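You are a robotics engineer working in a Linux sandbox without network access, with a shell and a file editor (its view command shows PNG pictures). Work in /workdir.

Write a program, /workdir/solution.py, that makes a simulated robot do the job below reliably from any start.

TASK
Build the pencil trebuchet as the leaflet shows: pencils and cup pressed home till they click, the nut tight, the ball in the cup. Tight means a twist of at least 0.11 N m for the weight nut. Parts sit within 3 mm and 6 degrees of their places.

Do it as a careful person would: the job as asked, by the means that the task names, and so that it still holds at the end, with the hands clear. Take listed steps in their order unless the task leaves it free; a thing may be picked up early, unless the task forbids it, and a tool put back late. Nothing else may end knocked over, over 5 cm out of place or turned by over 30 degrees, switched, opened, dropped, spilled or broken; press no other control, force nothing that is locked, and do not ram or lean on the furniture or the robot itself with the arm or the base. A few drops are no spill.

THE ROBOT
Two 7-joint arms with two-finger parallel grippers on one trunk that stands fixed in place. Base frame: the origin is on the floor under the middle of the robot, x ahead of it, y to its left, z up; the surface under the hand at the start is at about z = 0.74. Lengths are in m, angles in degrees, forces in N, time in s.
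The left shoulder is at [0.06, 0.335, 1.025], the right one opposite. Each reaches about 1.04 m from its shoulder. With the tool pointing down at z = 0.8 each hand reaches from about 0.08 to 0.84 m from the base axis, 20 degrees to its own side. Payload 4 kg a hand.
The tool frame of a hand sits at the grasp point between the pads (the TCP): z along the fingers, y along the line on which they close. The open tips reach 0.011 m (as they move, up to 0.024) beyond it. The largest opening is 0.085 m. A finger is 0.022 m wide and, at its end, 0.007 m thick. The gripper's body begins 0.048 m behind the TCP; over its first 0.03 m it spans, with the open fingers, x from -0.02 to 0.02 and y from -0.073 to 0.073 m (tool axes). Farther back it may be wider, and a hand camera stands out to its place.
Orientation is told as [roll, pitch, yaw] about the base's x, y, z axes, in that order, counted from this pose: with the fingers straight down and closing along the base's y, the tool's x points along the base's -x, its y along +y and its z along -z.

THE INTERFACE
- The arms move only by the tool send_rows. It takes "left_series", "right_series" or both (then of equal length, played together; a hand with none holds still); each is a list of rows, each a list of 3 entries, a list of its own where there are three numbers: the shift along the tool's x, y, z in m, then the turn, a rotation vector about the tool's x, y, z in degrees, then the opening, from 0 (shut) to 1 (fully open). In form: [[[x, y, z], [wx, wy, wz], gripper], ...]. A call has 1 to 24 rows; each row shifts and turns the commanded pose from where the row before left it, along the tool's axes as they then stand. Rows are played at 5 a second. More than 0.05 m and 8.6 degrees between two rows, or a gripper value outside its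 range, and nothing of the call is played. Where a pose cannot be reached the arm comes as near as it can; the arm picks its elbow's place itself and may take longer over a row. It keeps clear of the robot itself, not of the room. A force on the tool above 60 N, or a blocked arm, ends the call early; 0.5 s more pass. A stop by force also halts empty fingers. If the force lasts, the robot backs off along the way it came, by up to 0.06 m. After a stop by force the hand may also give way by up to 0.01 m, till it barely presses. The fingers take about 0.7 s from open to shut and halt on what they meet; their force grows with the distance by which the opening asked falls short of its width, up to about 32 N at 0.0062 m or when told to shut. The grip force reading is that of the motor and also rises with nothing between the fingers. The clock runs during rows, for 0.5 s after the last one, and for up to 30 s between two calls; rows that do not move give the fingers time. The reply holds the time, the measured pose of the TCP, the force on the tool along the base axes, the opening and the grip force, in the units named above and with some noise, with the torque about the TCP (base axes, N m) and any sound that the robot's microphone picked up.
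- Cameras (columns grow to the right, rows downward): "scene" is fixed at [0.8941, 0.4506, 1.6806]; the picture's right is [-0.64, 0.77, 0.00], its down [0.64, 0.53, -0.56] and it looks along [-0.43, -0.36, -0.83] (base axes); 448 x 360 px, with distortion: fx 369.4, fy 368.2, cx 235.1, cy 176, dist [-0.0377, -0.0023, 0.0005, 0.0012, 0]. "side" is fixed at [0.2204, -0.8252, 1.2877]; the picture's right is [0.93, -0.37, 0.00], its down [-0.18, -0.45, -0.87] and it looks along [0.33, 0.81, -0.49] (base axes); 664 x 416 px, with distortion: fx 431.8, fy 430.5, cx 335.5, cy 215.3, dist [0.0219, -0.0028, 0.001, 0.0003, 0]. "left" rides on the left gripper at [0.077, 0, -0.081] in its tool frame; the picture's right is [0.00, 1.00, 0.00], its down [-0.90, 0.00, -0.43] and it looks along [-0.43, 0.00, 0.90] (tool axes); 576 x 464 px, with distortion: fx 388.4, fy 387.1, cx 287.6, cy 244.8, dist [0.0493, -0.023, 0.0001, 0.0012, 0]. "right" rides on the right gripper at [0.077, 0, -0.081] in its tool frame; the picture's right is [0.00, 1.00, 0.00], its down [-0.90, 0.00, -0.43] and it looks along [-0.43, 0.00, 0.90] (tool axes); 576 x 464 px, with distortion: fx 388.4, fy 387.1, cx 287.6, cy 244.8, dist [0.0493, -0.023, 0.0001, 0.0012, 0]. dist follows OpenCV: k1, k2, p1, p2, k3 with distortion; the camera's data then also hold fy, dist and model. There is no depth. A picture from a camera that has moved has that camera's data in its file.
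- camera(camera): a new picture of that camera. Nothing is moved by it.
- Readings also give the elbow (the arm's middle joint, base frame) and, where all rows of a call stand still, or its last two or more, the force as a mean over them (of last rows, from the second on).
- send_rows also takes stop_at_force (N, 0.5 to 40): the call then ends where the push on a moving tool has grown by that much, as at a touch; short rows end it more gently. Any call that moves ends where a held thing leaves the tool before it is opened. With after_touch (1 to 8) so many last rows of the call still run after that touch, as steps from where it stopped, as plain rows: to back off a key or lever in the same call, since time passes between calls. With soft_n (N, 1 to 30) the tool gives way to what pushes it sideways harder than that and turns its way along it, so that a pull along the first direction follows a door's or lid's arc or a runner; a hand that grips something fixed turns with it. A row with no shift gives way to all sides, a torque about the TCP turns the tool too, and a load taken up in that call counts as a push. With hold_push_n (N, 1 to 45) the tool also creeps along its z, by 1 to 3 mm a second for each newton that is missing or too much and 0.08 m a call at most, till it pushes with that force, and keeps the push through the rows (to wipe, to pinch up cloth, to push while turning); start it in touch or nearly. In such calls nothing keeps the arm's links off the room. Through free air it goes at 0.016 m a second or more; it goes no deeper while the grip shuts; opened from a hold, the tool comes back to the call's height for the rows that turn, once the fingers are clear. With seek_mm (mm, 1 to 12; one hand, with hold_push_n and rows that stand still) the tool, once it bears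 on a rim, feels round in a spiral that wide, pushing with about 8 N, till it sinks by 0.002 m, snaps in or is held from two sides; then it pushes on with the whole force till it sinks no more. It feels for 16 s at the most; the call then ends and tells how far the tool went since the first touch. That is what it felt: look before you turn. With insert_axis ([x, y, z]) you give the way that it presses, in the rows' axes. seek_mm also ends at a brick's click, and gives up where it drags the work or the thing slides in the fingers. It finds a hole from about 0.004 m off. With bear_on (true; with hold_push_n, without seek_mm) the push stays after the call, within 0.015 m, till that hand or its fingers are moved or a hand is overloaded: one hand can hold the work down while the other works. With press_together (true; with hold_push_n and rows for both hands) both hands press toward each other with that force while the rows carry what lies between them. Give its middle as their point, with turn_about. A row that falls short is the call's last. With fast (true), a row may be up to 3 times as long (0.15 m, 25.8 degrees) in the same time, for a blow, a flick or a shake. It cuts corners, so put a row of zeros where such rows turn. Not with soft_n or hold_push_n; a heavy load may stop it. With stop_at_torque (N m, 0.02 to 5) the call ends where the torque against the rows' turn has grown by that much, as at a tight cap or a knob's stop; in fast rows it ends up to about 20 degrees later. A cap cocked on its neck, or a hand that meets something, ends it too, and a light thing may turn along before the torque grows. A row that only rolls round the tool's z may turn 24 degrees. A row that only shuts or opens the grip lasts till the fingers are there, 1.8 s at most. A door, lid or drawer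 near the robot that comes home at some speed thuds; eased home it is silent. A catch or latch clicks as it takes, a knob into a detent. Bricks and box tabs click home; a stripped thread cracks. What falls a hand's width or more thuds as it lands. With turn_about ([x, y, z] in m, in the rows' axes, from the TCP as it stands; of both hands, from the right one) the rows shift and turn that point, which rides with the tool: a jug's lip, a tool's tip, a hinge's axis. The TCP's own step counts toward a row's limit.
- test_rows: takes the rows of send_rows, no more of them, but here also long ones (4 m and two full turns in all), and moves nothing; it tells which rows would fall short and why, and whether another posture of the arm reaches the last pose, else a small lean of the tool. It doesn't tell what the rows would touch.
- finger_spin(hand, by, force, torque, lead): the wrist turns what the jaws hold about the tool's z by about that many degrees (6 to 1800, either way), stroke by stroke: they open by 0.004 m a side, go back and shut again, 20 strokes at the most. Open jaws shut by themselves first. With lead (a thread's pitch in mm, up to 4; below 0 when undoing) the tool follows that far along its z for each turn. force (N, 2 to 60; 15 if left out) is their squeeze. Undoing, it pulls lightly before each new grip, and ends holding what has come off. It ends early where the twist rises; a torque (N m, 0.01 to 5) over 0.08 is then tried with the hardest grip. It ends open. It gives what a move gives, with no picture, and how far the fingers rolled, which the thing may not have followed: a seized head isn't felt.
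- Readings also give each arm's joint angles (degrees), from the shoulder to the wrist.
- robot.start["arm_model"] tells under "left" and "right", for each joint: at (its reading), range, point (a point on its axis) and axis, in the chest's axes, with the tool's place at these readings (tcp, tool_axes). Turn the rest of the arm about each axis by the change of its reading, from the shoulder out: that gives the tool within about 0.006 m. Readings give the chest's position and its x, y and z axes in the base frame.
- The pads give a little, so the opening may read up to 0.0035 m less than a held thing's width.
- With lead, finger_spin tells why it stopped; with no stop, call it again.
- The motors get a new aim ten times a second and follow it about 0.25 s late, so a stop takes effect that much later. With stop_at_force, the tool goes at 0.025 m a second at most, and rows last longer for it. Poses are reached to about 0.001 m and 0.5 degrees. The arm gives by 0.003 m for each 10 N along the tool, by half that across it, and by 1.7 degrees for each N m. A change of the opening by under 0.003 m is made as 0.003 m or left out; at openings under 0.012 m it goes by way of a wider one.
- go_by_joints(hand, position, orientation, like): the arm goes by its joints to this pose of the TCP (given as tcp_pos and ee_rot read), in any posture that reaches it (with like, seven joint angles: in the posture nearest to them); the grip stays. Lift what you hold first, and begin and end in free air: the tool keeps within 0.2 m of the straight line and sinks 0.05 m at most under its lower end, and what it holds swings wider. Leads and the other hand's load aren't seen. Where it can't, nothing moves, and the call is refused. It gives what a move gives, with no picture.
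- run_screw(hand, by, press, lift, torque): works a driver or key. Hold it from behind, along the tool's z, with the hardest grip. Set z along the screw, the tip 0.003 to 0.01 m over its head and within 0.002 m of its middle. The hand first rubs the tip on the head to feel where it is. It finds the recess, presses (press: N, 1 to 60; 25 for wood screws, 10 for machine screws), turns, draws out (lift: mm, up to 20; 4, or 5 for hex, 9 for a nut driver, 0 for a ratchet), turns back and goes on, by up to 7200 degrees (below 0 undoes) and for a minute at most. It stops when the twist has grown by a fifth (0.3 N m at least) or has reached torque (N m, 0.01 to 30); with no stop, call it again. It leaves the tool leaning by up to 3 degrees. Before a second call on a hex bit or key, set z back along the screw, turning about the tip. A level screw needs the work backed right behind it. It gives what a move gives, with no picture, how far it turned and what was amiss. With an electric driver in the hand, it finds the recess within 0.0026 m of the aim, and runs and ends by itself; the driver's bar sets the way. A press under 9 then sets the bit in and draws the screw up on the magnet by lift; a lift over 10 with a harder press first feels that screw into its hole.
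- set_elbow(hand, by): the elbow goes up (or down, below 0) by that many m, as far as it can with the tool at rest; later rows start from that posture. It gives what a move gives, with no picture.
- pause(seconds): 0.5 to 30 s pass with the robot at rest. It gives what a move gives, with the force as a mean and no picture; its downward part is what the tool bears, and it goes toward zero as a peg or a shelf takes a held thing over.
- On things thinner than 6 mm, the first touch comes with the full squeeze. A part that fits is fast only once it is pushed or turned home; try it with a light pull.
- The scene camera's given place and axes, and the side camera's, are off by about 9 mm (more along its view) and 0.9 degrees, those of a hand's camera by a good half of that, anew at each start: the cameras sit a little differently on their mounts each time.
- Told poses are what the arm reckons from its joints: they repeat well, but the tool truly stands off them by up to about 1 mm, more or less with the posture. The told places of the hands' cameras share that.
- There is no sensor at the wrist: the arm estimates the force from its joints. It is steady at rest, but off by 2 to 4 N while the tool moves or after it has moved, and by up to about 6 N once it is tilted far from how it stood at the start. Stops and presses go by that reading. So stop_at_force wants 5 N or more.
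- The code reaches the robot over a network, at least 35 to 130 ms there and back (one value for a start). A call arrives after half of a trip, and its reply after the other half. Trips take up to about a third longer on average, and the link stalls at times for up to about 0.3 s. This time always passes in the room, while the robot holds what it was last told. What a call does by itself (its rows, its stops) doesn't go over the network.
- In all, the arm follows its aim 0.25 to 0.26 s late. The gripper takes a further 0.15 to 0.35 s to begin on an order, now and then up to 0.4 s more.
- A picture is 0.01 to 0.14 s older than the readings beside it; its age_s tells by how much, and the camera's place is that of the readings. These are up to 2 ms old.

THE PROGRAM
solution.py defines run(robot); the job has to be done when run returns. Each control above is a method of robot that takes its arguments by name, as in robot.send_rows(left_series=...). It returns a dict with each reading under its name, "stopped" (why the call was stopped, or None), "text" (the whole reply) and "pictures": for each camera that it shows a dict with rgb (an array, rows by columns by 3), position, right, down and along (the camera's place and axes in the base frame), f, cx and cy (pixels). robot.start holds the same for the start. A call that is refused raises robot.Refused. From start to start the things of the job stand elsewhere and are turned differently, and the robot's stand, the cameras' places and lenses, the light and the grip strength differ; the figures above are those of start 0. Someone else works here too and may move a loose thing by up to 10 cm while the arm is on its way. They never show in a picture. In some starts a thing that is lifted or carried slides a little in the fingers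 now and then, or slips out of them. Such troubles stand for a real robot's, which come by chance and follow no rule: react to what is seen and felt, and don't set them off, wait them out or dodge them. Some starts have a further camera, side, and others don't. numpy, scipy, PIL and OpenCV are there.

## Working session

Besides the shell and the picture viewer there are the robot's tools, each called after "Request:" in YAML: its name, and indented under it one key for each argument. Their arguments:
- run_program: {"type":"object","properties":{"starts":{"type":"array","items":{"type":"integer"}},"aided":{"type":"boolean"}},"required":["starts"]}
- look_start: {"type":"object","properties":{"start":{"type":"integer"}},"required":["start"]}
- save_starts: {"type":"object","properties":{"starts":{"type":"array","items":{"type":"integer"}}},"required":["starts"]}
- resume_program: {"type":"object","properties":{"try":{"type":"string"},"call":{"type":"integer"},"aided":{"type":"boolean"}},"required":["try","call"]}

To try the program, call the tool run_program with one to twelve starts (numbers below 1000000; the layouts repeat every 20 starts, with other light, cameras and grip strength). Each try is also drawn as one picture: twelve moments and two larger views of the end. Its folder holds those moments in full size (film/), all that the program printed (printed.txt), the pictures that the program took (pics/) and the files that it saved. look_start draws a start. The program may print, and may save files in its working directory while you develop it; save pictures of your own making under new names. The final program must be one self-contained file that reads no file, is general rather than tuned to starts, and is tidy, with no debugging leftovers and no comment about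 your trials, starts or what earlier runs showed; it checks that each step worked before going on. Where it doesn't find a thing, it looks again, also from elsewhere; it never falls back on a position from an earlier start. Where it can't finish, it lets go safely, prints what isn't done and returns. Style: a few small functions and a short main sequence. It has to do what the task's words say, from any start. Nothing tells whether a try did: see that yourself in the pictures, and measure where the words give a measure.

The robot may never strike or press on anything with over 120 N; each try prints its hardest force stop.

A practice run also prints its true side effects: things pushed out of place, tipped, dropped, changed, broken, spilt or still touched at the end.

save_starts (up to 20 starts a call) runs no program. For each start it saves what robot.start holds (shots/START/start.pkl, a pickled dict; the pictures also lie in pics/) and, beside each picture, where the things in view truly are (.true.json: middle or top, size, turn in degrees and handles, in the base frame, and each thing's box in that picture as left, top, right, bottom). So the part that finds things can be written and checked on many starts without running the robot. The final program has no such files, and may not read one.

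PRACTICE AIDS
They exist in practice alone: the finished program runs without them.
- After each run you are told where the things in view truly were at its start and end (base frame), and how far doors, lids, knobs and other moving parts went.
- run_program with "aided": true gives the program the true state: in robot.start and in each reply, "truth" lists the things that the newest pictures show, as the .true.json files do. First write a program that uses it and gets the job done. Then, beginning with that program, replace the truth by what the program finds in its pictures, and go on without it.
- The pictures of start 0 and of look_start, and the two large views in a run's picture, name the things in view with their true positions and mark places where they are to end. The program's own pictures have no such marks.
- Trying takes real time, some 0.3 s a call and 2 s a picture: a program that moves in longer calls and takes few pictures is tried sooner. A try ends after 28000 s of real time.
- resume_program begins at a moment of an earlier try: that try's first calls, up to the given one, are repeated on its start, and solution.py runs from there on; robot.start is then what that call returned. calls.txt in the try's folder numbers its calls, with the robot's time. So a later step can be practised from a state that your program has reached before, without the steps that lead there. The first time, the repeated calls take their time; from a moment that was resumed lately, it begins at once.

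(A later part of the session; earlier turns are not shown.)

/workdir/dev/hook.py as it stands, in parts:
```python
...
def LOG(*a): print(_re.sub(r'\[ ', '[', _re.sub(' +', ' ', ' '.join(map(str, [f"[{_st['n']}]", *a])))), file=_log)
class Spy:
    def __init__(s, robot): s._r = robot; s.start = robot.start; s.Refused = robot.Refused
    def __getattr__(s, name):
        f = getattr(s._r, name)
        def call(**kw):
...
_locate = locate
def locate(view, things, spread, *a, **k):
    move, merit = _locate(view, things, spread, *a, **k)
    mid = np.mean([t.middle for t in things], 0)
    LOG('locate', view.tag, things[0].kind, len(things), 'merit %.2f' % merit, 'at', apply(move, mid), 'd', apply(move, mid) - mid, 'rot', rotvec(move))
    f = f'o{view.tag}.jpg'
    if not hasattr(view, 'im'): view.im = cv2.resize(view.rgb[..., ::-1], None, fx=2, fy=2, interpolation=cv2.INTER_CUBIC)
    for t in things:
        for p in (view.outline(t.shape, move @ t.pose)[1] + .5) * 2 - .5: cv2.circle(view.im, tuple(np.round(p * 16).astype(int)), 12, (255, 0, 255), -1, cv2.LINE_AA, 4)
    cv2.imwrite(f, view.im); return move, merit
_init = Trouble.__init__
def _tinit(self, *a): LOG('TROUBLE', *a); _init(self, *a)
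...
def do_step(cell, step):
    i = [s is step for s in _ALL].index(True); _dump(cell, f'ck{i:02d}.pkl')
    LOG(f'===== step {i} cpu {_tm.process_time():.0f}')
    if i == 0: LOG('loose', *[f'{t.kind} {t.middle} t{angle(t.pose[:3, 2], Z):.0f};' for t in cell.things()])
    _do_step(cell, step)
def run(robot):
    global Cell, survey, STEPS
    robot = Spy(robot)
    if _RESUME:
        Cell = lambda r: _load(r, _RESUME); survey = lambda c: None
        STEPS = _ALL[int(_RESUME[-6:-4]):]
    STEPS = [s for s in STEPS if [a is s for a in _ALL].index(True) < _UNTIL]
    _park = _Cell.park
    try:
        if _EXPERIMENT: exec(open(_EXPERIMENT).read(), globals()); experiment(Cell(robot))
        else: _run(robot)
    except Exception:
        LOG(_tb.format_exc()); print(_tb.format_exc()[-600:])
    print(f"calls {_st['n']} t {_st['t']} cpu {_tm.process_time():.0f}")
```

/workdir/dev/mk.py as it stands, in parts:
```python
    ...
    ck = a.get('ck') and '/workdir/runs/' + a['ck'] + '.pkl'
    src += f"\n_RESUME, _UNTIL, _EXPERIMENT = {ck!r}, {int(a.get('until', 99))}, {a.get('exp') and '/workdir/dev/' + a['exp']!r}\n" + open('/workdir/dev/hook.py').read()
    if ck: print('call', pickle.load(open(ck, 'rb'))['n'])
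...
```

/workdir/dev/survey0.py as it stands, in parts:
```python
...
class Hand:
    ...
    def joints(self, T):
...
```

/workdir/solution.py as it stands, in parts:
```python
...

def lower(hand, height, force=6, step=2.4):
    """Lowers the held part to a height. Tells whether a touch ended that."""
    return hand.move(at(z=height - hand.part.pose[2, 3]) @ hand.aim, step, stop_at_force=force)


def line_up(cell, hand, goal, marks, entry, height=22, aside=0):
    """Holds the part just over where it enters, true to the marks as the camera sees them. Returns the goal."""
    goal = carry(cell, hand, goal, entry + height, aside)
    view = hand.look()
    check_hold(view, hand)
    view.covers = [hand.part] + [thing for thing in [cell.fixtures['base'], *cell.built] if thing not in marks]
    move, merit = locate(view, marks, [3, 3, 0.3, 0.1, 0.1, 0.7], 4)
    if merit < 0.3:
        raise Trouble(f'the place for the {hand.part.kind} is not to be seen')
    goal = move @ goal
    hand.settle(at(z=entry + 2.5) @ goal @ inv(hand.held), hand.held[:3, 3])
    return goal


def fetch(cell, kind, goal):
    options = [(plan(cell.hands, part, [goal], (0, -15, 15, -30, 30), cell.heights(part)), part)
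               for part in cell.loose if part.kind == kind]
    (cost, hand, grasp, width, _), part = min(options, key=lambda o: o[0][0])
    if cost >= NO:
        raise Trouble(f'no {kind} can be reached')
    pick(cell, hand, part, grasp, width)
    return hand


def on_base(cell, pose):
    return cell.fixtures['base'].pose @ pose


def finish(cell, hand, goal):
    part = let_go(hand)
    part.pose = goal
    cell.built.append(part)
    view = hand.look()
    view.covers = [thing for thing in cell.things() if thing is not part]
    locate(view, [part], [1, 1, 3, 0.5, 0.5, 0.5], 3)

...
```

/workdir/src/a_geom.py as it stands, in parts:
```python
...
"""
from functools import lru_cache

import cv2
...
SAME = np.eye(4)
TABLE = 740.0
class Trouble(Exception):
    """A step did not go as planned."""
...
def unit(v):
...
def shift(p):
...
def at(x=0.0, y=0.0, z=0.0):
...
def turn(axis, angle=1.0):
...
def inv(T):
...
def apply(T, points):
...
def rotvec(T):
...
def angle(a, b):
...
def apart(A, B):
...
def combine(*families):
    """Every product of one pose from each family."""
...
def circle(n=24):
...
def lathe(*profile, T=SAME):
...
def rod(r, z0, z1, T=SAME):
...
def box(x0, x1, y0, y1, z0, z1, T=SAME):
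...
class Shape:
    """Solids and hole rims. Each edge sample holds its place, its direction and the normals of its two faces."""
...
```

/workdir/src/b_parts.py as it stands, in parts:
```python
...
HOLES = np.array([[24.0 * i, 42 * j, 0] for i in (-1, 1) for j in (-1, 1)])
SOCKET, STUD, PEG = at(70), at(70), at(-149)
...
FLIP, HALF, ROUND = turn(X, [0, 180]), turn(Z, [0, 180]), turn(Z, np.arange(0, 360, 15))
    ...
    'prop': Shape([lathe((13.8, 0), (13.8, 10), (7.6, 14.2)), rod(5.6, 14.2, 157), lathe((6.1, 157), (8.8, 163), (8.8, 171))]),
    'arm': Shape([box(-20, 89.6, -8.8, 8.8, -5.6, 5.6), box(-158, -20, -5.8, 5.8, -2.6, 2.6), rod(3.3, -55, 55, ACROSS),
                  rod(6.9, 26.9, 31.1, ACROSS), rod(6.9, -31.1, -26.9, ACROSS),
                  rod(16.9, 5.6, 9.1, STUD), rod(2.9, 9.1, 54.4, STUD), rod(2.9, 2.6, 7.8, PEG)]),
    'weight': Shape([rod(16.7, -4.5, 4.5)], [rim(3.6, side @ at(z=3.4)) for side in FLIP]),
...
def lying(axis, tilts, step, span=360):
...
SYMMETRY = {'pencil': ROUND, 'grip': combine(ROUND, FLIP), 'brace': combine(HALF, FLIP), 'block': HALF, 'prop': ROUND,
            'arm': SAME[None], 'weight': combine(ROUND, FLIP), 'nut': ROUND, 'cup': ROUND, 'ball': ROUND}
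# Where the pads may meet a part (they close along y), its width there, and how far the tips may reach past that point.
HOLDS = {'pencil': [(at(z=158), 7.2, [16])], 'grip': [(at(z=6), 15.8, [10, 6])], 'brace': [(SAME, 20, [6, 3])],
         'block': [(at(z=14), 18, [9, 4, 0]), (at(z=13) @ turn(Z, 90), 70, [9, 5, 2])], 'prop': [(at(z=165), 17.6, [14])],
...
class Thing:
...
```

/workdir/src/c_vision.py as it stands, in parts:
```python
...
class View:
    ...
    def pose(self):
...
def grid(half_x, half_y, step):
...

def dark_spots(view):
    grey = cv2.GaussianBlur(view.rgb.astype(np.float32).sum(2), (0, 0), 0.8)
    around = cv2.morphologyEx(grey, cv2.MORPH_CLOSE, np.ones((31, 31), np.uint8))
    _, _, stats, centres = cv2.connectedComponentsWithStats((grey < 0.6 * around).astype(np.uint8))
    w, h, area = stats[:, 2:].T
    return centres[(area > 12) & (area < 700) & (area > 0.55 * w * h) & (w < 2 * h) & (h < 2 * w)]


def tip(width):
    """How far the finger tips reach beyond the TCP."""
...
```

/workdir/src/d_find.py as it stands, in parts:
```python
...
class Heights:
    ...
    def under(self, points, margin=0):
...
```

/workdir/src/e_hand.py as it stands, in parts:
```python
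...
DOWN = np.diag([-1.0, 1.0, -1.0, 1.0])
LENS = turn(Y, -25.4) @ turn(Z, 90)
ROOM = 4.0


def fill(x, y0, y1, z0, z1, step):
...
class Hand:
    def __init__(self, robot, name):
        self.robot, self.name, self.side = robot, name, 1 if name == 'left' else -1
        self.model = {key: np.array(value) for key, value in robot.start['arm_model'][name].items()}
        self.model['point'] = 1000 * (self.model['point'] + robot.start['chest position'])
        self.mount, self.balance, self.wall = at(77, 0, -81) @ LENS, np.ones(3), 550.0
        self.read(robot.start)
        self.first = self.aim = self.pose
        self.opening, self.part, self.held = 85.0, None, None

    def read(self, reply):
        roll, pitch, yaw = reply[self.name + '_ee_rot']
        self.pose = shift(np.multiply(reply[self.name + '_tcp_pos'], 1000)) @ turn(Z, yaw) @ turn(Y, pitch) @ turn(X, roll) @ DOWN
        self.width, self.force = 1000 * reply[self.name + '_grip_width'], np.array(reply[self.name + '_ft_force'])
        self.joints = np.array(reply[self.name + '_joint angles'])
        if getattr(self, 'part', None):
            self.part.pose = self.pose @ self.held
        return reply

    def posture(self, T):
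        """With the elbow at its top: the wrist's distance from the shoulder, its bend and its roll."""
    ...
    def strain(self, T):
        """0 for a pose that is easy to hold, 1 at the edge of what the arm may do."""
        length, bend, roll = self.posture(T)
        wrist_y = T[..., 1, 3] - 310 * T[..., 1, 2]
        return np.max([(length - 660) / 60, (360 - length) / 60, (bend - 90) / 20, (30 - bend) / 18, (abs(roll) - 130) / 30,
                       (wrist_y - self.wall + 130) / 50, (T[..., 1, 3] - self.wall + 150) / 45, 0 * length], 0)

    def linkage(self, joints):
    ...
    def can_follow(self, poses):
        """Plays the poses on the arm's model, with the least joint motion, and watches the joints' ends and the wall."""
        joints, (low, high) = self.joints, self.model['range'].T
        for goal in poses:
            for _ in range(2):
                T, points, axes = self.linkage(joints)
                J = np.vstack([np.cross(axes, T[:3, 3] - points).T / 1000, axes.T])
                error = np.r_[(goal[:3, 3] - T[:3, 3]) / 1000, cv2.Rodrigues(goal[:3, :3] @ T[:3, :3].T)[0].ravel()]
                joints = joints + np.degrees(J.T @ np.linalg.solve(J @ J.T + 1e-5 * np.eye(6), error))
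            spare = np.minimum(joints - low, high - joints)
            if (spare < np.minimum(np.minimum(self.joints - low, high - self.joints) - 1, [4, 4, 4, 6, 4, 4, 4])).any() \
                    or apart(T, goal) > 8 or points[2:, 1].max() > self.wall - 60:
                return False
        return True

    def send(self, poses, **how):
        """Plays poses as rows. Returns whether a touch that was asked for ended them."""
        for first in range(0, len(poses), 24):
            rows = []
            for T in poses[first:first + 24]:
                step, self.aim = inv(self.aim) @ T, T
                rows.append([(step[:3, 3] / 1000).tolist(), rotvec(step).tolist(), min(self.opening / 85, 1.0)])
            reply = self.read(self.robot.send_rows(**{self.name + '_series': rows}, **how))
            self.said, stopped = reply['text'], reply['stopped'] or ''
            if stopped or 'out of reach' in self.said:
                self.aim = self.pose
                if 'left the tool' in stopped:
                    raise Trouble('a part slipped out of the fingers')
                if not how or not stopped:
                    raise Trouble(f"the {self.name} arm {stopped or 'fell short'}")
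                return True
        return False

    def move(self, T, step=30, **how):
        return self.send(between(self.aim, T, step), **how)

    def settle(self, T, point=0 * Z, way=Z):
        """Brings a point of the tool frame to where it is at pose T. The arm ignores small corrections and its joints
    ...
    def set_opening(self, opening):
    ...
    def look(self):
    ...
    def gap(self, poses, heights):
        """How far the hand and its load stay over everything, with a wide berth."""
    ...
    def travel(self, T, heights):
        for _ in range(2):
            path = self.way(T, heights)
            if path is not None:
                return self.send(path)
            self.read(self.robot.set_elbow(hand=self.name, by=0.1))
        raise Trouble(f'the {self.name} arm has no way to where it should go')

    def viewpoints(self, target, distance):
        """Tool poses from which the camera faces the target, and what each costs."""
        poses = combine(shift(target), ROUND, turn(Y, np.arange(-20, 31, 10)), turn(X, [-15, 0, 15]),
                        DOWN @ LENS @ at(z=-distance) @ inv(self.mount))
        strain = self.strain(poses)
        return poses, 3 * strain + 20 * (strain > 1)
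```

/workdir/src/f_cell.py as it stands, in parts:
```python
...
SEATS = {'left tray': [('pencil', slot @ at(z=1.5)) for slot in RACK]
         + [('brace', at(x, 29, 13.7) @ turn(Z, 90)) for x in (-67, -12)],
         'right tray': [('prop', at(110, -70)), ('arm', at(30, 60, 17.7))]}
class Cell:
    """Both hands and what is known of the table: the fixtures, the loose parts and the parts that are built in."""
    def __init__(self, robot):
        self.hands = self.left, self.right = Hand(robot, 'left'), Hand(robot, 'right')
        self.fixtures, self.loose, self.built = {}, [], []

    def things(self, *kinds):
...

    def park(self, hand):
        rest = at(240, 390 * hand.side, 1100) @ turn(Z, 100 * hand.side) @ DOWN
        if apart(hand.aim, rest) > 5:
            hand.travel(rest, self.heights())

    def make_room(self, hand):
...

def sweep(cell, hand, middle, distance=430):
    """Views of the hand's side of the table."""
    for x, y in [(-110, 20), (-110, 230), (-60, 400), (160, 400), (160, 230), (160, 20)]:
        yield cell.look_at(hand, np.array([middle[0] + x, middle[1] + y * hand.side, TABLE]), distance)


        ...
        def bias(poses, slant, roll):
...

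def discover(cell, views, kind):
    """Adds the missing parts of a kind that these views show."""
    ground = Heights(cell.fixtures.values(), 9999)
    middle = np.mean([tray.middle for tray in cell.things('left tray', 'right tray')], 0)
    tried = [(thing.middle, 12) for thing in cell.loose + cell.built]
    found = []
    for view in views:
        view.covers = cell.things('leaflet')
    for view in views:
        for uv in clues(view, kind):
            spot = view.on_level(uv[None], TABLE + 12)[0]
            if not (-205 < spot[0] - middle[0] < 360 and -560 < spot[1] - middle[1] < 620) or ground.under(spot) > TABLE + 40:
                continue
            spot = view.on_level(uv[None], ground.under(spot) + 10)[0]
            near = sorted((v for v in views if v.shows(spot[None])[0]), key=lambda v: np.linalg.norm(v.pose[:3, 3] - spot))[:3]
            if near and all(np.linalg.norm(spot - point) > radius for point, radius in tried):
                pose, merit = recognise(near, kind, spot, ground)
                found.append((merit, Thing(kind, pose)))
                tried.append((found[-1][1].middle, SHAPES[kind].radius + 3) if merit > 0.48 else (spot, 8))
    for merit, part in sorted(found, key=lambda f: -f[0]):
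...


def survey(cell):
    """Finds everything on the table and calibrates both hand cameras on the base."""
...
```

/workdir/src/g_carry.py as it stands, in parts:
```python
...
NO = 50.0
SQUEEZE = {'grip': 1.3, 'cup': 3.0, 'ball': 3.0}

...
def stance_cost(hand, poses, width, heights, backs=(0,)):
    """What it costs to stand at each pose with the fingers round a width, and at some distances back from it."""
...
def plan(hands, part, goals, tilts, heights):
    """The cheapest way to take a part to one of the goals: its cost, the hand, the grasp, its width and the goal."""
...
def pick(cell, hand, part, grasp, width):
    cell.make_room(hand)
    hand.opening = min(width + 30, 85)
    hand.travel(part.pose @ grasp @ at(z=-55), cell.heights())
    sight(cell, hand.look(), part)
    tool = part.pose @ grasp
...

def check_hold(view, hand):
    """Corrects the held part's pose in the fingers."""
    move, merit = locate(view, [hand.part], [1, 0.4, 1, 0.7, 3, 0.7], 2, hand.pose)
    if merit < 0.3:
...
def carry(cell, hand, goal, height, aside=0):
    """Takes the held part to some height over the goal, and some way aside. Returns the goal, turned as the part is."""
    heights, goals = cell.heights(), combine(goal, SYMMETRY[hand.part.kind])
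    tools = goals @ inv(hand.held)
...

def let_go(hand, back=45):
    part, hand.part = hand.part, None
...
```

View /workdir/pics/m1.png

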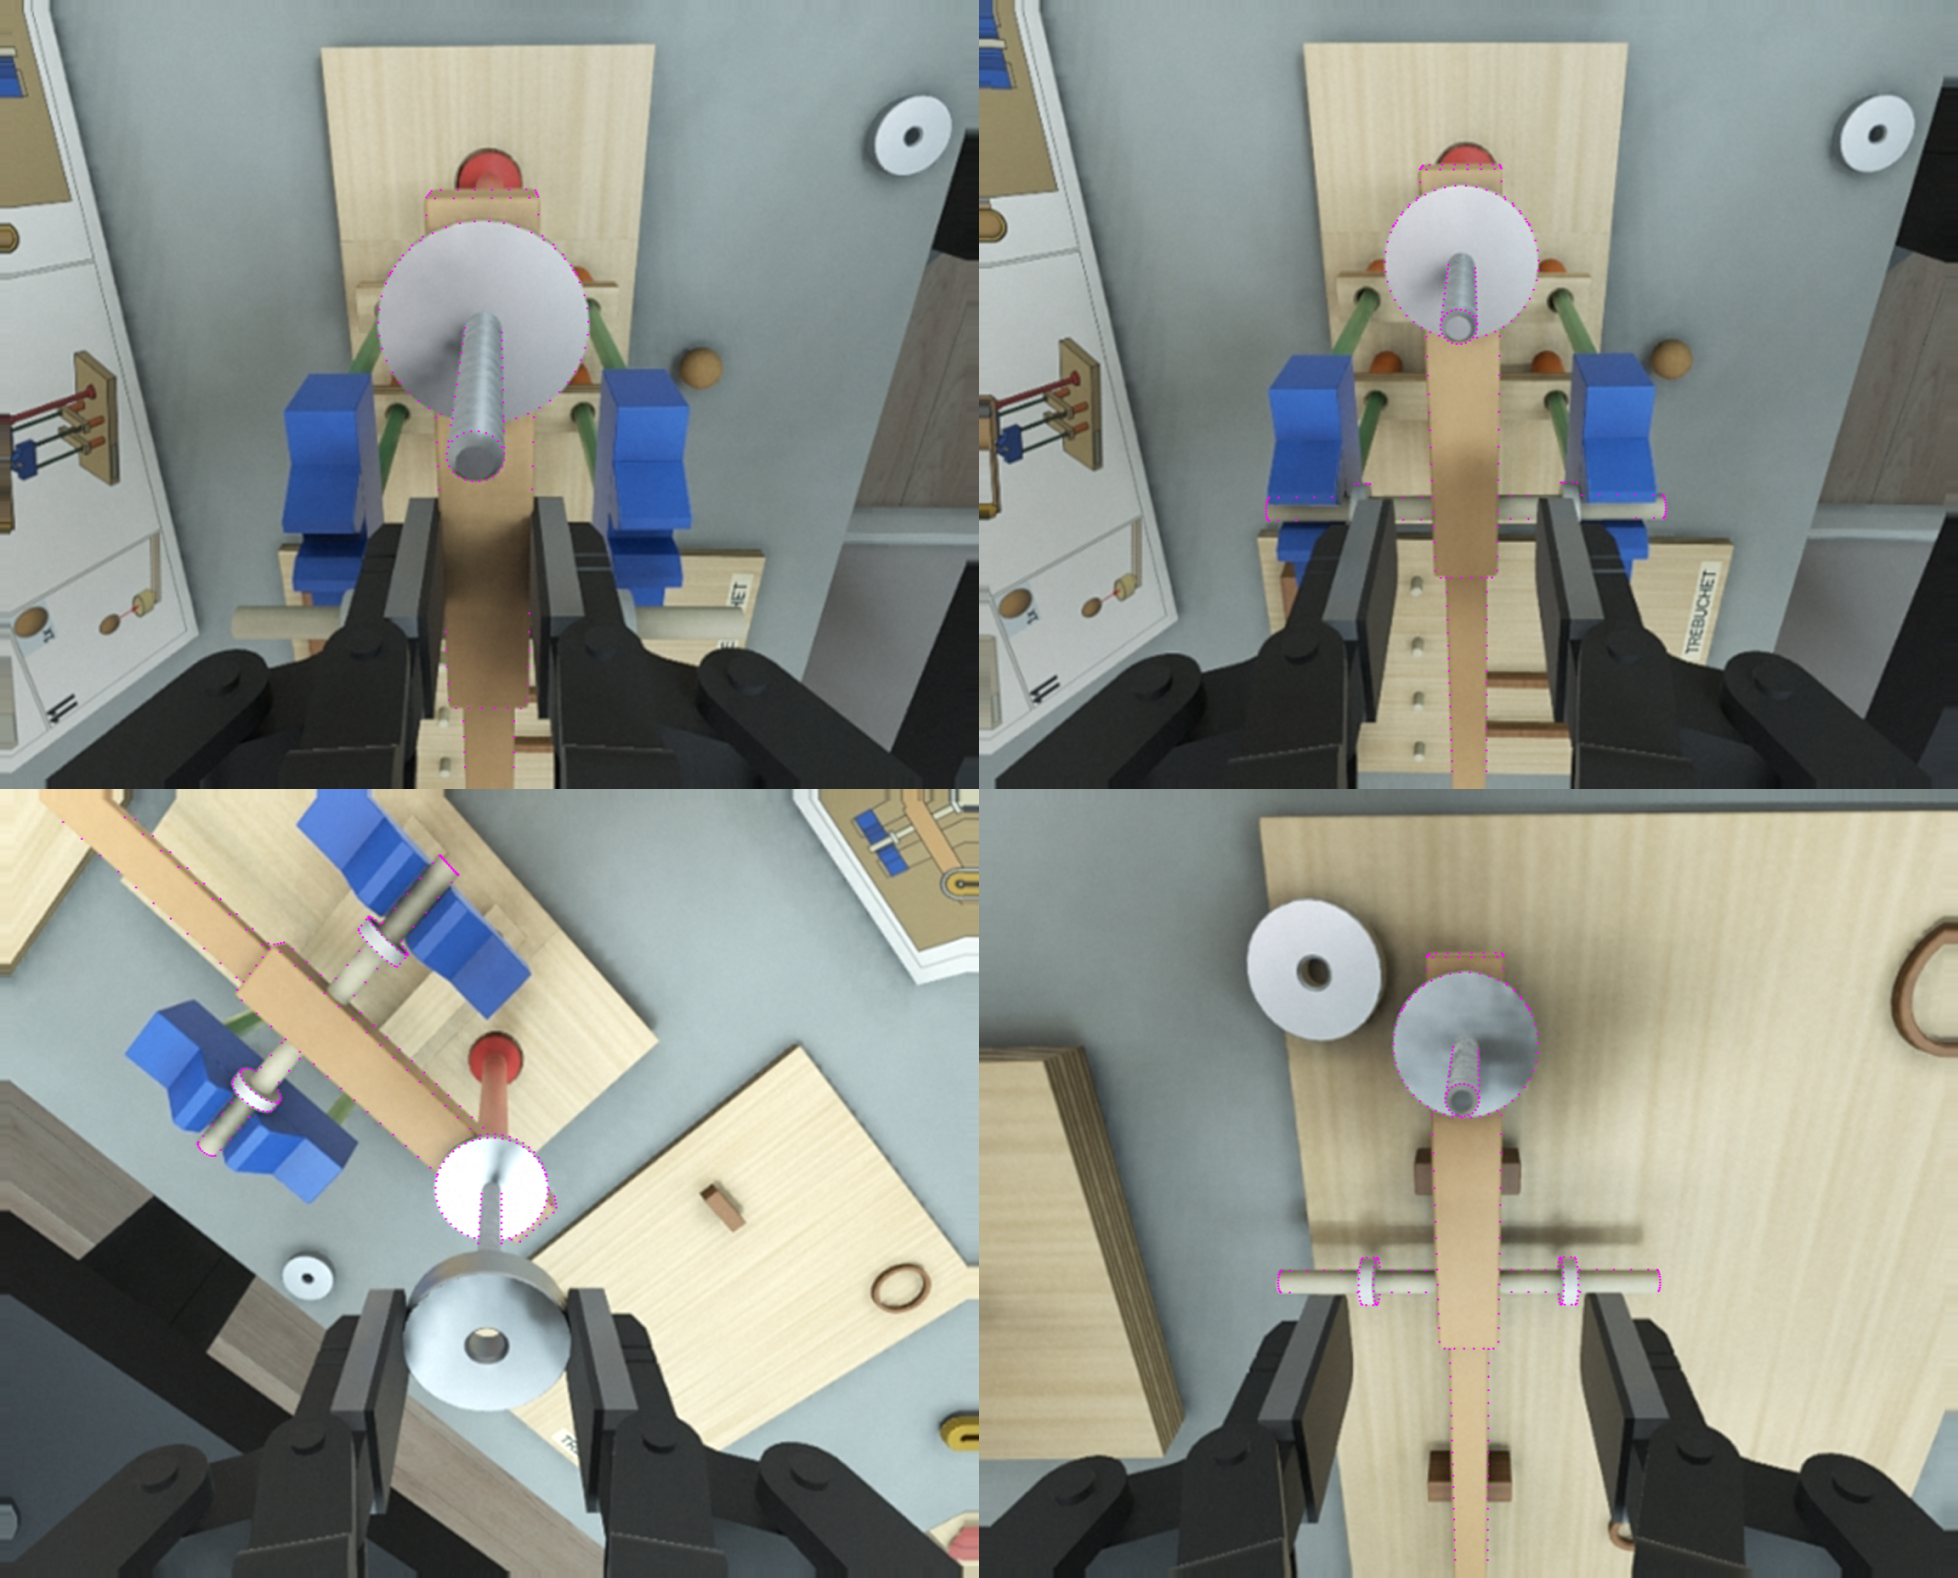

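```bash
cd /workdir; python3 - <<'EOF'
p='/workdir/src/a_geom.py'; s=open(p).read()
s=s.replace("from functools import lru_cache\n","from collections import namedtuple\nfrom functools import lru_cache\n")
open(p,'w').write(s)

p='/workdir/src/b_parts.py'; s=open(p).read()
s=s.replace("box(-20, 89.6, -8.8, 8.8, -5.6, 5.6)","box(-20, 89.8, -8.8, 8.8, -5.8, 5.8)")
s=s.replace("rod(16.9, 5.6, 9.1, STUD), rod(2.9, 9.1, 54.4, STUD), rod(2.9, 2.6, 7.8, PEG)","rod(17, 5.8, 9.3, STUD), lathe((3, 9.3), (3, 52.7), (2, 53.9), T=STUD), rod(2.8, 2.6, 7.7, PEG)")
s=s.replace("'grip': [(at(z=6), 15.8, [10, 6])]","'grip': [(at(z=12), 15.8, [9]), (SAME, 15.8, [10, 6])]")
open(p,'w').write(s)

p='/workdir/src/c_vision.py'; s=open(p).read()
s=s.replace('''def dark_spots(view):''','''def follow(view, thing, drops, spread, axes=SAME):
    """Like locate, for a thing that may also have slid down by one of the drops."""
    found = []
    for drop in drops:
        move, merit = locate(view, [Thing(thing.kind, at(z=-drop) @ thing.pose)], spread, 1, axes)
        move = move @ at(z=-drop)
        off = apply(move, thing.middle) - thing.middle
        found.append((merit - 0.06 * np.linalg.norm(off[:2]) - 0.04 * (abs(off[2]) > 1.5), move, merit))
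    return max(found, key=lambda f: f[0])[1:]


def dark_spots(view):''')
open(p,'w').write(s)

p='/workdir/src/e_hand.py'; s=open(p).read()
s=s.replace("ROOM = 4.0\n","ROOM = 4.0\nBULK = Shape([box(-55, 105, -75, 75, -330, -48)])\n")
s=s.replace("self.opening, self.part, self.held = 85.0, None, None","self.opening, self.part, self.held, self.busy = 85.0, None, None, False")
s=s.replace("        self.read(robot.start)\n        self.first = self.aim = self.pose\n        self.opening, self.part, self.held, self.busy = 85.0, None, None, False\n",
            "        self.opening, self.part, self.held, self.busy = 85.0, None, None, False\n        self.read(robot.start)\n        self.first = self.aim = self.pose\n")
s=s.replace("if getattr(self, 'part', None):","if self.part:")
s=s.replace("(T[..., 1, 3] - self.wall + 150) / 45, 0 * length], 0)","(T[..., 1, 3] - self.wall + 150) / 45,\n                       (-self.side * T[..., 1, 3] - 100) / 130, 0 * length], 0)")
a=s.index("    def send(self"); b=s.index("    def move(self")
s=s[:a]+'''    def send(self, poses, **how):
        """Plays poses as rows. Returns whether a touch that was asked for ended them."""
        self.said = ''
        for first in range(0, len(poses), 24):
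            rows = []
            for T in poses[first:first + 24]:
                step, self.aim = inv(self.aim) @ T, T
                rows.append([(step[:3, 3] / 1000).tolist(), rotvec(step).tolist(), min(self.opening / 85, 1.0)])
            reply = self.read(self.robot.send_rows(**{self.name + '_series': rows}, **how))
            self.said, stopped = self.said + reply['text'], reply['stopped'] or ''
            if 'as was asked' in stopped:
                way = unit(self.aim[:3, :3] @ step[:3, 3])
                self.aim = shift(way * ((self.pose - self.aim)[:3, 3] @ way)) @ self.aim
                return True
            if stopped or 'out of reach' in self.said:
                self.aim = self.pose
                raise Trouble('a part slipped out of the fingers' if 'left the tool' in stopped else f'the {self.name} arm was held up')
        return False

'''+s[b:]
s=s.replace('''        for _ in range(2):
            path = self.way(T, heights)
            if path is not None:
                return self.send(path)
            self.read(self.robot.set_elbow(hand=self.name, by=0.1))
        raise Trouble(f'the {self.name} arm has no way to where it should go')
''','''        path = self.way(T, heights)
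        if path is None:
            self.raise_elbow(0)
            path = self.way(T, heights)
        if path is None:
            raise Trouble(f'the {self.name} arm has no way to where it should go')
        self.send(path)
        self.raise_elbow(0.25)

    def raise_elbow(self, slack):
        """The elbow wanders as the arm works; this puts it back on top."""
        if abs(np.prod(np.sin(np.radians(self.joints[1:3])))) > slack:
            self.read(self.robot.set_elbow(hand=self.name, by=0.1))
''')
open(p,'w').write(s)

p='/workdir/src/f_cell.py'; s=open(p).read()
a=s.index("    def park(self"); b=s.index("def sweep")
s=s[:a]+'''    def other(self, hand):
        return self.right if hand is self.left else self.left

    def park(self, hand):
        rest = at(470, 400 * hand.side, 1040) @ turn(Z, 180) @ DOWN
        if apart(hand.aim, rest) > 5:
            hand.travel(rest, self.heights(besides=[Thing('hand', self.other(hand).pose, BULK)]))

    def room_for(self, hand):
        """Parks the other hand unless it is at work, and returns the heights that this one has to keep over."""
        other = self.other(hand)
        if not (other.part or other.busy):
            self.park(other)
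        return self.heights(besides=[Thing('hand', other.pose, BULK)])

    def look_at(self, hand, target, distance, bias=None):
        """A view of the target, from above unless a bias prefers other poses."""
        heights, (poses, cost) = self.room_for(hand), hand.viewpoints(target, distance)
        slant, roll = angle((poses @ hand.mount)[:, :3, 2], -Z), hand.posture(poses)[2]
        cost += bias(poses, slant, roll) if bias else slant / 15 + abs(roll - hand.posture(hand.aim)[2]) / 200
        for T in poses[np.argsort(cost)[:150]]:
            if hand.gap(T[None], heights)[0] > 12 and hand.way(T, heights) is not None:
                hand.travel(T, heights)
                return hand.look()
        raise Trouble(f'the {hand.name} camera finds no place to look from')


'''+s[b:]
s=s.replace("at(x, 29, 13.7)","at(x, 30, 13.7)")
s=s.replace('''def survey(cell):''','''def search(cell, kind, near):
    """Looks for a missing part round a point, then all over the table."""
    def looks():
        for offset, distance in [(0 * X, 330), (-90 * X, 300), (90 * X, 300), (110 * Y, 300), (-110 * Y, 300)]:
            target = np.r_[(near + offset)[:2], TABLE]
            yield cell.look_at(cell.left if target[1] > base[1] else cell.right, target, distance)
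        for offset, distance in [(0 * X, 430), (40 * X, 330)]:
            for hand in cell.hands:
                yield from sweep(cell, hand, base + offset, distance)

    base, count, views = cell.fixtures['base'].middle, len(cell.loose), []
    for view in looks():
        views.append(view)
        discover(cell, views[-4:], kind, [view])
        if len(cell.loose) > count:
            return
    raise Trouble(f'a {kind} is not to be found')


def survey(cell):''')
s=s.replace('''def discover(cell, views, kind):
    """Adds the missing parts of a kind that these views show."""''','''def discover(cell, views, kind, fresh):
    """Adds the missing parts of a kind that show in the fresh ones among these views."""''')
s=s.replace('''    for view in views:
        for uv in clues''','''    for view in fresh:
        for uv in clues''')
s=s.replace("        discover(cell, views, kind)\n","        discover(cell, views, kind, views)\n")
open(p,'w').write(s)

p='/workdir/src/g_carry.py'; s=open(p).read()
s=s.replace('''    cell.make_room(hand)
    hand.opening = min(width + 30, 85)
    hand.travel(part.pose @ grasp @ at(z=-55), cell.heights())
''','''    hand.opening = min(width + 30, 85)
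    hand.travel(part.pose @ grasp @ at(z=-55), cell.room_for(hand))
''')
s=s.replace("move, merit = locate(view, [hand.part], [1, 0.4, 1, 0.7, 3, 0.7], 2, hand.pose)","move, merit = follow(view, hand.part, range(0, 13, 2), [0.3, 0.4, 1.5, 0.7, 3, 0.7], hand.pose)")
s=s.replace("heights, goals = cell.heights(), combine","heights, goals = cell.room_for(hand), combine")
a=s.index("def let_go")
s=s[:a]+'''def lower(hand, height, force=6, step=2.4):
    """Lowers the held part to a height. Tells whether a touch ended that."""
    return hand.move(at(z=height - hand.part.pose[2, 3]) @ hand.aim, step, stop_at_force=force)


def let_go(hand):
    part, hand.part = hand.part, None
    hand.set_opening(min(hand.width + 2 * ROOM + 2, 85))
    hand.move(hand.aim @ at(z=-45), 12)
    return part


def free_places(cell, part, rests, hands):
    """Poses in which a part could be left, on level ground between the trays' outer ends and handy for these hands."""
    heights, size = cell.heights(part, FRAME_ROOM(cell)), int(part.shape.radius)
    spots = np.mean([tray.middle for tray in cell.things('left tray', 'right tray')], 0) + grid(140, 360, 20)
    spots[:, 2] = heights.under(spots)
    ring = heights.under(spots[:, None] + np.c_[circle() * (size + 6), np.zeros(24)])
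    spots = spots[(spots[:, 2] < TABLE + 11) & (heights.under(spots, size + 16) < ring.min(1) + 1)]
    tools = shift(spots + 25 * Z) @ turn(Z, 180) @ DOWN
    cost = 4 * np.min([hand.strain(tools) for hand in hands], 0) + np.linalg.norm(spots - part.middle, axis=1) / 200
    cost += (heights.under(spots, size + 34) > TABLE + 23) + 2 * (heights.under(spots, 90) > TABLE + 70)
    rests = np.array([at(z=-apply(T, part.shape.points)[:, 2].min()) @ T for T in rests @ shift(-part.shape.middle)])
    return [combine(shift(spot), rests) for spot in spots[np.argsort(cost)]]


def put_down(cell, hand, goal):
    goal = carry(cell, hand, goal, 25)
    lower(hand, goal[2, 3] + 1, step=4) or lower(hand, goal[2, 3] - 2, step=1.2)
    part = let_go(hand)
    part.pose = at(z=goal[2, 3] - part.pose[2, 3]) @ part.pose
    cell.loose.append(part)


def set_aside(cell, part, hands):
    """Moves a part to where these hands can take it well: upright if that can be done, else half way there."""
    heights, yaws = cell.heights(part), SAME[None] if len(SYMMETRY[part.kind]) > 8 else turn(Z, np.arange(0, 180, 30))
    for rests in (yaws, lying(X, [90], 45)):
        for goals in free_places(cell, part, rests, hands)[:24:2]:
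            cost, hand, grasp, width, goal = plan(cell.hands, part, goals, range(-135, 136, 15), heights)
            if cost < NO:
                pick(cell, hand, part, grasp, width)
                return put_down(cell, hand, goal)
    raise Trouble(f'the {part.kind} cannot be reached')
'''
s=s.replace("FRAME_ROOM(cell)","[Thing('frame', cell.fixtures['base'].pose, FRAME)]")
s=s.replace("SQUEEZE = {","FRAME = Shape([box(-35, 90, -55, 55, 0, 225), box(-165, -35, -15, 15, 0, 200)])\nSQUEEZE = {")
open(p,'w').write(s)
EOF
cat > src/h_job.py <<'EOF'


# ---------------------------------------------------------------- the steps

def line_up(cell, hand, step):
    """Holds the part just over where it enters, true to the work as this camera sees it. Returns the part's place."""
    turned = carry(cell, hand, place_of(cell, step, step.short), step.entry - step.short + step.hover, step.aside)
    view = hand.look()
    check_hold(view, hand)
    marks = cell.things(*step.marks)
    marks = [thing for thing in marks if thing not in cell.loose]
    view.covers = [hand.part] + [thing for thing in [cell.fixtures['base'], *cell.built] if thing not in marks]
    move, merit = locate(view, marks, [3, 3, 0.3, 0.1, 0.1, 0.7], 5)
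    if merit < 0.35:
        raise Trouble(f'the place for the {step.kind} is not to be seen')
    for thing in [cell.fixtures['base'], *cell.built]:
        thing.pose = move @ thing.pose
    goal = move @ at(z=-step.short) @ turned
    hand.settle(at(z=step.entry + 2.5) @ goal @ inv(hand.held), hand.held[:3, 3])
    return goal


def set_down(cell, hand, step, goal):
    lower(hand, goal[2, 3] + 3, step=2.4 if step.entry < 25 else 3.5) or lower(hand, goal[2, 3] - 2.5, step=1.2)
    if hand.part.pose[2, 3] > goal[2, 3] + max(3.5, step.entry / 4):
        raise Trouble(f'the {step.kind} did not go in')


def slide_on(cell, hand, step, goal):
    if lower(hand, goal[2, 3] + step.short, 10, 4):
        raise Trouble(f'the {step.kind} did not go on')


def press_home(cell, hand, step, goal):
    set_down(cell, hand, step, goal)
    for _ in range(12):
        if 'snap' in hand.said or 'click' in hand.said:
            return
        if hand.force[2] > 34:
            break
        hand.move(at(z=-2.4) @ hand.aim, 1.2)
    raise Trouble(f'the {step.kind} did not click')


def screw_on(cell, hand, step, goal):
    lower(hand, goal[2, 3] + step.entry - 6, step=1.2)
    for _ in range(8):
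        reply = hand.read(hand.robot.finger_spin(hand=hand.name, by=1080, force=15, torque=0.15, lead=1.0))
        hand.aim, hand.opening = hand.pose, hand.width
        if 'twist' in reply['text']:
            return


def hold_down(cell, hand):
    """Bears on the nut, so that the throwing arm stays on its prop while the cup is pressed on."""
    heights, nut = cell.room_for(hand), cell.things('nut')[0]
    tools = combine(nut.pose @ at(z=13.7 + tip(10)), ROUND, DOWN)
    tool = tools[stance_cost(hand, at(z=8) @ tools, 10, heights).argmin()]
    hand.opening = 10.0
    hand.travel(at(z=25) @ tool, heights)
    hand.settle(at(z=7) @ tool)
    if not hand.move(at(z=-13) @ hand.aim, 1.2, stop_at_force=6):
        raise Trouble('the nut was not felt')
    hand.busy = True
    hand.send([hand.aim] * 24, hold_push_n=42, bear_on=True)


def press_cup(cell, hand, step, goal):
    helper = cell.other(hand)
    hold_down(cell, helper)
    press_home(cell, hand, step, line_up(cell, hand, step))
    hand.set_opening(hand.width + 10)
    helper.aim, helper.busy = helper.pose, False
    helper.move(at(z=40) @ helper.aim, 4)


Step = namedtuple('Step', 'kind on place entry seat marks short hover aside', defaults=(0, 22, 0))
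TOP = 159.5

STEPS = [
    *(Step('pencil', 'base', shift(hole) @ at(z=TOP - 175), 15.5, press_home, ['base'], hover=8, aside=14) for hole in HOLES),
    *(Step('grip', 'base', shift(hole) @ at(z=17), TOP, slide_on, ['pencil'], short=72) for hole in HOLES),
    *(Step('brace', 'base', at(x, 0, 39.5) @ turn(Z, 90), TOP - 34, slide_on, ['pencil'], short=30) for x in (24, -24)),
    *(Step('block', 'base', at(0, y, TOP - 18.3), 18.3, set_down, ['pencil']) for y in (42, -42)),
    Step('prop', 'base', SOCKET @ at(z=-7), 7, set_down, ['base']),
    Step('arm', 'base', at(z=170.6), 12, set_down, ['block', 'pencil']),
    *(Step('weight', 'arm', STUD @ at(z=13.8 + 9 * i), 44.6 - 9 * i, set_down, ['arm']) for i in range(3)),
    Step('nut', 'arm', STUD @ at(z=36.3), 17.6, screw_on, ['arm']),
    Step('cup', 'arm', PEG @ at(z=2.6), 5.1, press_cup, ['arm']),
    Step('ball', 'cup', at(z=20), 12, slide_on, ['cup', 'arm'], short=6.5)]


def place_of(cell, step, height=0):
    return at(z=height) @ cell.things(step.on)[0].pose @ step.place


def fetch(cell, step):
    """Takes a part for the step, in a grasp in which it can be fitted. Returns the hand that holds it."""
    goal = place_of(cell, step, step.short)
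    hands = [cell.left if goal[1, 3] > cell.things('arm')[0].pose[1, 3] else cell.right] if step.kind == 'cup' else cell.hands
    for _ in range(4):
        if not any(part.kind == step.kind for part in cell.loose):
            search(cell, step.kind, cell.lost_at)
        options = [(plan(hands, part, [goal], (0, -15, 15), cell.heights(part)), part) for part in cell.loose if part.kind == step.kind]
        (cost, hand, grasp, width, _), part = min(options, key=lambda option: option[0][0])
        if cost < NO:
            pick(cell, hand, part, grasp, width)
            return hand
        set_aside(cell, part, hands)
    raise Trouble(f'the {step.kind} cannot be taken')


def confirm(cell, hand, part, goal):
    """Checks by eye that a part which was let go sits in its place."""
    view = hand.look()
    view.covers, part.pose = [cell.fixtures['base'], *cell.built], goal
    move, merit = locate(view, [part], [1, 1, 1, 0.3, 0.3, 0.7], 2)
    if merit < 0.35 or apart(move @ goal, goal) > 3:
        raise Trouble(f'the {part.kind} is not in its place')
    part.pose = move @ goal if part.kind == 'arm' else goal
    cell.built.append(part)


def do_step(cell, step):
    hand = fetch(cell, step)
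    goal = line_up(cell, hand, step)
    step.seat(cell, hand, step, goal)
    confirm(cell, hand, let_go(hand), goal)


def run(robot):
    cv2.setNumThreads(1)
    cell = Cell(robot)
    survey(cell)
    for step in STEPS:
        do_step(cell, step)
    for hand in cell.hands:
        cell.park(hand)
EOF
sed -i 's/self.fixtures, self.loose, self.built = {}, \[\], \[\]/self.fixtures, self.loose, self.built = {}, [], []\n        self.lost_at = np.array([490, 0, TABLE])/' src/f_cell.py
python3 - <<'EOF'
p='/workdir/dev/hook.py'; s=open(p).read()
s=s.replace("print(_tb.format_exc()[-600:])","print(_tb.format_exc().strip().split('\\n')[-1])")
s=s.replace("""    print(f"calls {_st['n']}""","""    print(f"step {_st.get('step')} calls {_st['n']}""")
s=s.replace("""    LOG(f'===== step {i} cpu""","""    _st['step'] = i; LOG(f'===== step {i} {step.kind} cpu""")
s=s.replace("""_init = Trouble.__init__""","""_follow = follow
def follow(view, thing, drops, spread, axes=SAME):
    global locate
    keep, locate = locate, _locate
    try: move, merit = _follow(view, thing, drops, spread, axes)
    finally: locate = keep
    _note(view, [thing], move, merit, 'follow'); return move, merit
_init = Trouble.__init__""")
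s=s.replace("""    move, merit = _locate(view, things, spread, *a, **k)
    mid""","""    move, merit = _locate(view, things, spread, *a, **k); _note(view, things, move, merit, 'locate'); return move, merit
def _note(view, things, move, merit, what):
    mid""").replace("LOG('locate', view.tag","LOG(what, view.tag").replace("cv2.imwrite(f, view.im); return move, merit","cv2.imwrite(f, view.im)")
open(p,'w').write(s)
EOF
python3 dev/mk.py
```

```text
1245 lines
```

Request:
run_program:
  starts: [40,25,27]

```text
start 40: the program ran to its end; ended at 437 s after 249 calls; force stops 0; side effects: tb grip2 is still touched; picture: runs/018_start40/film.png
truly, at the start (base frame, m): trebuchet base middle [0.521, 0.041, 0.751], turned -89.0 degrees; pencil grip middle [0.389, 0.226, 0.766], turned -56.0 degrees; pencil grip middle [0.34, 0.142, 0.757], turned 161.0 degrees; pencil grip middle [0.316, 0.202, 0.757], turned 176.0 degrees; pencil grip middle [0.48, 0.436, 0.757], turned 170.0 degrees; cross brace middle [0.488, 0.328, 0.762], turned 0.0 degrees; bearing block middle [0.652, 0.129, 0.759], turned 4.0 degrees; cross brace middle [0.433, 0.328, 0.762], turned 0.0 degrees; bearing block middle [0.397, -0.06, 0.759], turned 68.0 degrees; red prop middle [0.61, -0.323, 0.835], turned -90.0 degrees; throwing arm middle [0.496, -0.193, 0.79], turned 0.0 degrees; steel weight middle [0.403, -0.407, 0.744], turned 69.0 degrees; steel weight middle [0.615, -0.155, 0.753], turned 89.0 degrees; steel weight middle [0.329, -0.051, 0.744], turned -77.0 degrees; cork ball middle [0.41, 0.063, 0.751], turned 79.0 degrees; green pencil middle [0.615, 0.376, 0.838], turned -90.0 degrees
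truly, at the end (base frame, m): trebuchet base middle [0.521, 0.041, 0.751], turned -89.0 degrees; pencil grip middle [0.563, 0.065, 0.779], turned -36.0 degrees; pencil grip middle [0.48, 0.015, 0.779], turned 175.0 degrees; pencil grip middle [0.316, 0.202, 0.757], turned 176.0 degrees; pencil grip middle [0.479, 0.064, 0.779], turned 102.0 degrees; cross brace middle [0.488, 0.328, 0.762], turned 0.0 degrees; bearing block middle [0.652, 0.129, 0.759], turned 4.0 degrees; cross brace middle [0.433, 0.328, 0.762], turned 0.0 degrees; bearing block middle [0.397, -0.06, 0.759], turned 68.0 degrees; red prop middle [0.61, -0.323, 0.835], turned -90.0 degrees; throwing arm middle [0.496, -0.193, 0.79], turned 0.0 degrees; steel weight middle [0.403, -0.407, 0.744], turned 69.0 degrees; steel weight middle [0.615, -0.155, 0.753], turned 89.0 degrees; steel weight middle [0.329, -0.051, 0.744], turned -77.0 degrees; cork ball middle [0.41, 0.063, 0.751], turned 79.0 degrees; green pencil middle [0.564, 0.017, 0.834], turned -119.0 degrees
<run_path>.Trouble: a part slipped out of the fingers
step 7 calls 249 t 437.0 cpu 40

start 25: the program ran to its end; ended at 243 s after 145 calls; force stops 0; side effects: none; picture: runs/018_start25/film.png
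truly, at the start (base frame, m): trebuchet base middle [0.419, 0.064, 0.751], turned -92.0 degrees; pencil grip middle [0.59, 0.306, 0.757], turned 148.0 degrees; pencil grip middle [0.495, 0.22, 0.757], turned 152.0 degrees; pencil grip middle [0.262, 0.18, 0.757], turned -9.0 degrees; pencil grip middle [0.556, 0.031, 0.757], turned -131.0 degrees; cross brace middle [0.388, 0.378, 0.762], turned 0.0 degrees; bearing block middle [0.292, 0.107, 0.759], turned -106.0 degrees; cross brace middle [0.333, 0.378, 0.762], turned 0.0 degrees; bearing block middle [0.281, -0.042, 0.759], turned 8.0 degrees; red prop middle [0.51, -0.273, 0.835], turned -90.0 degrees; throwing arm middle [0.396, -0.143, 0.79], turned 0.0 degrees; steel weight middle [0.309, -0.104, 0.753], turned -13.0 degrees; steel weight middle [0.662, -0.226, 0.744], turned 93.0 degrees; steel weight middle [0.488, -0.221, 0.753], turned -31.0 degrees; cork ball middle [0.403, -0.403, 0.751], turned -169.0 degrees; green pencil middle [0.515, 0.426, 0.838], turned -90.0 degrees
truly, at the end (base frame, m): trebuchet base middle [0.419, 0.064, 0.751], turned -92.0 degrees; pencil grip middle [0.59, 0.306, 0.757], turned 148.0 degrees; pencil grip middle [0.495, 0.22, 0.757], turned 152.0 degrees; pencil grip middle [0.262, 0.18, 0.757], turned -9.0 degrees; pencil grip middle [0.556, 0.031, 0.757], turned -131.0 degrees; cross brace middle [0.388, 0.378, 0.762], turned 0.0 degrees; bearing block middle [0.292, 0.107, 0.759], turned -106.0 degrees; cross brace middle [0.333, 0.378, 0.762], turned 0.0 degrees; bearing block middle [0.281, -0.042, 0.759], turned 8.0 degrees; red prop middle [0.51, -0.273, 0.835], turned -90.0 degrees; throwing arm middle [0.396, -0.143, 0.79], turned 0.0 degrees; steel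 weight middle [0.309, -0.104, 0.753], turned -13.0 degrees; steel weight middle [0.662, -0.226, 0.744], turned 93.0 degrees; steel weight middle [0.488, -0.221, 0.753], turned -31.0 degrees; cork ball middle [0.403, -0.403, 0.751], turned -169.0 degrees; green pencil middle [0.515, 0.426, 0.838], turned -90.0 degrees
<run_path>.Trouble: a part slipped out of the fingers
step 2 calls 145 t 243.0 cpu 34

start 27: the program ran to its end; ended at 408 s after 245 calls; force stops 0; side effects: none; picture: runs/018_start27/film.png
truly, at the start (base frame, m): trebuchet base middle [0.565, 0.022, 0.751], turned -90.0 degrees; pencil grip middle [0.723, 0.118, 0.757], turned -47.0 degrees; pencil grip middle [0.679, 0.079, 0.757], turned -142.0 degrees; pencil grip middle [0.629, 0.34, 0.766], turned -153.0 degrees; pencil grip middle [0.692, 0.234, 0.766], turned 13.0 degrees; cross brace middle [0.538, 0.328, 0.762], turned 0.0 degrees; bearing block middle [0.408, 0.283, 0.768], turned 119.0 degrees; cross brace middle [0.483, 0.328, 0.762], turned 0.0 degrees; bearing block middle [0.527, 0.459, 0.759], turned -55.0 degrees; red prop middle [0.66, -0.323, 0.835], turned -90.0 degrees; throwing arm middle [0.546, -0.193, 0.79], turned 0.0 degrees; steel weight middle [0.702, -0.022, 0.744], turned 65.0 degrees; steel weight middle [0.406, -0.443, 0.744], turned -133.0 degrees; steel weight middle [0.405, -0.018, 0.744], turned -78.0 degrees; cork ball middle [0.586, -0.33, 0.76], turned -130.0 degrees; green pencil middle [0.665, 0.376, 0.838], turned -90.0 degrees
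truly, at the end (base frame, m): trebuchet base middle [0.565, 0.022, 0.751], turned -90.0 degrees; pencil grip middle [0.524, -0.002, 0.779], turned -61.0 degrees; pencil grip middle [0.607, 0.046, 0.779], turned -135.0 degrees; pencil grip middle [0.523, 0.046, 0.779], turned -93.0 degrees; pencil grip middle [0.692, 0.234, 0.766], turned 13.0 degrees; cross brace middle [0.538, 0.328, 0.762], turned 0.0 degrees; bearing block middle [0.408, 0.283, 0.768], turned 119.0 degrees; cross brace middle [0.483, 0.328, 0.762], turned 0.0 degrees; bearing block middle [0.527, 0.459, 0.759], turned -55.0 degrees; red prop middle [0.66, -0.323, 0.835], turned -90.0 degrees; throwing arm middle [0.546, -0.193, 0.79], turned 0.0 degrees; steel weight middle [0.702, -0.022, 0.744], turned 65.0 degrees; steel weight middle [0.406, -0.443, 0.744], turned -133.0 degrees; steel weight middle [0.405, -0.018, 0.744], turned -78.0 degrees; cork ball middle [0.586, -0.33, 0.76], turned -130.0 degrees; green pencil middle [0.607, -0.002, 0.834], turned -120.0 degrees
<run_path>.Trouble: the grip cannot be reached
step 7 calls 245 t 408.2 cpu 42
```

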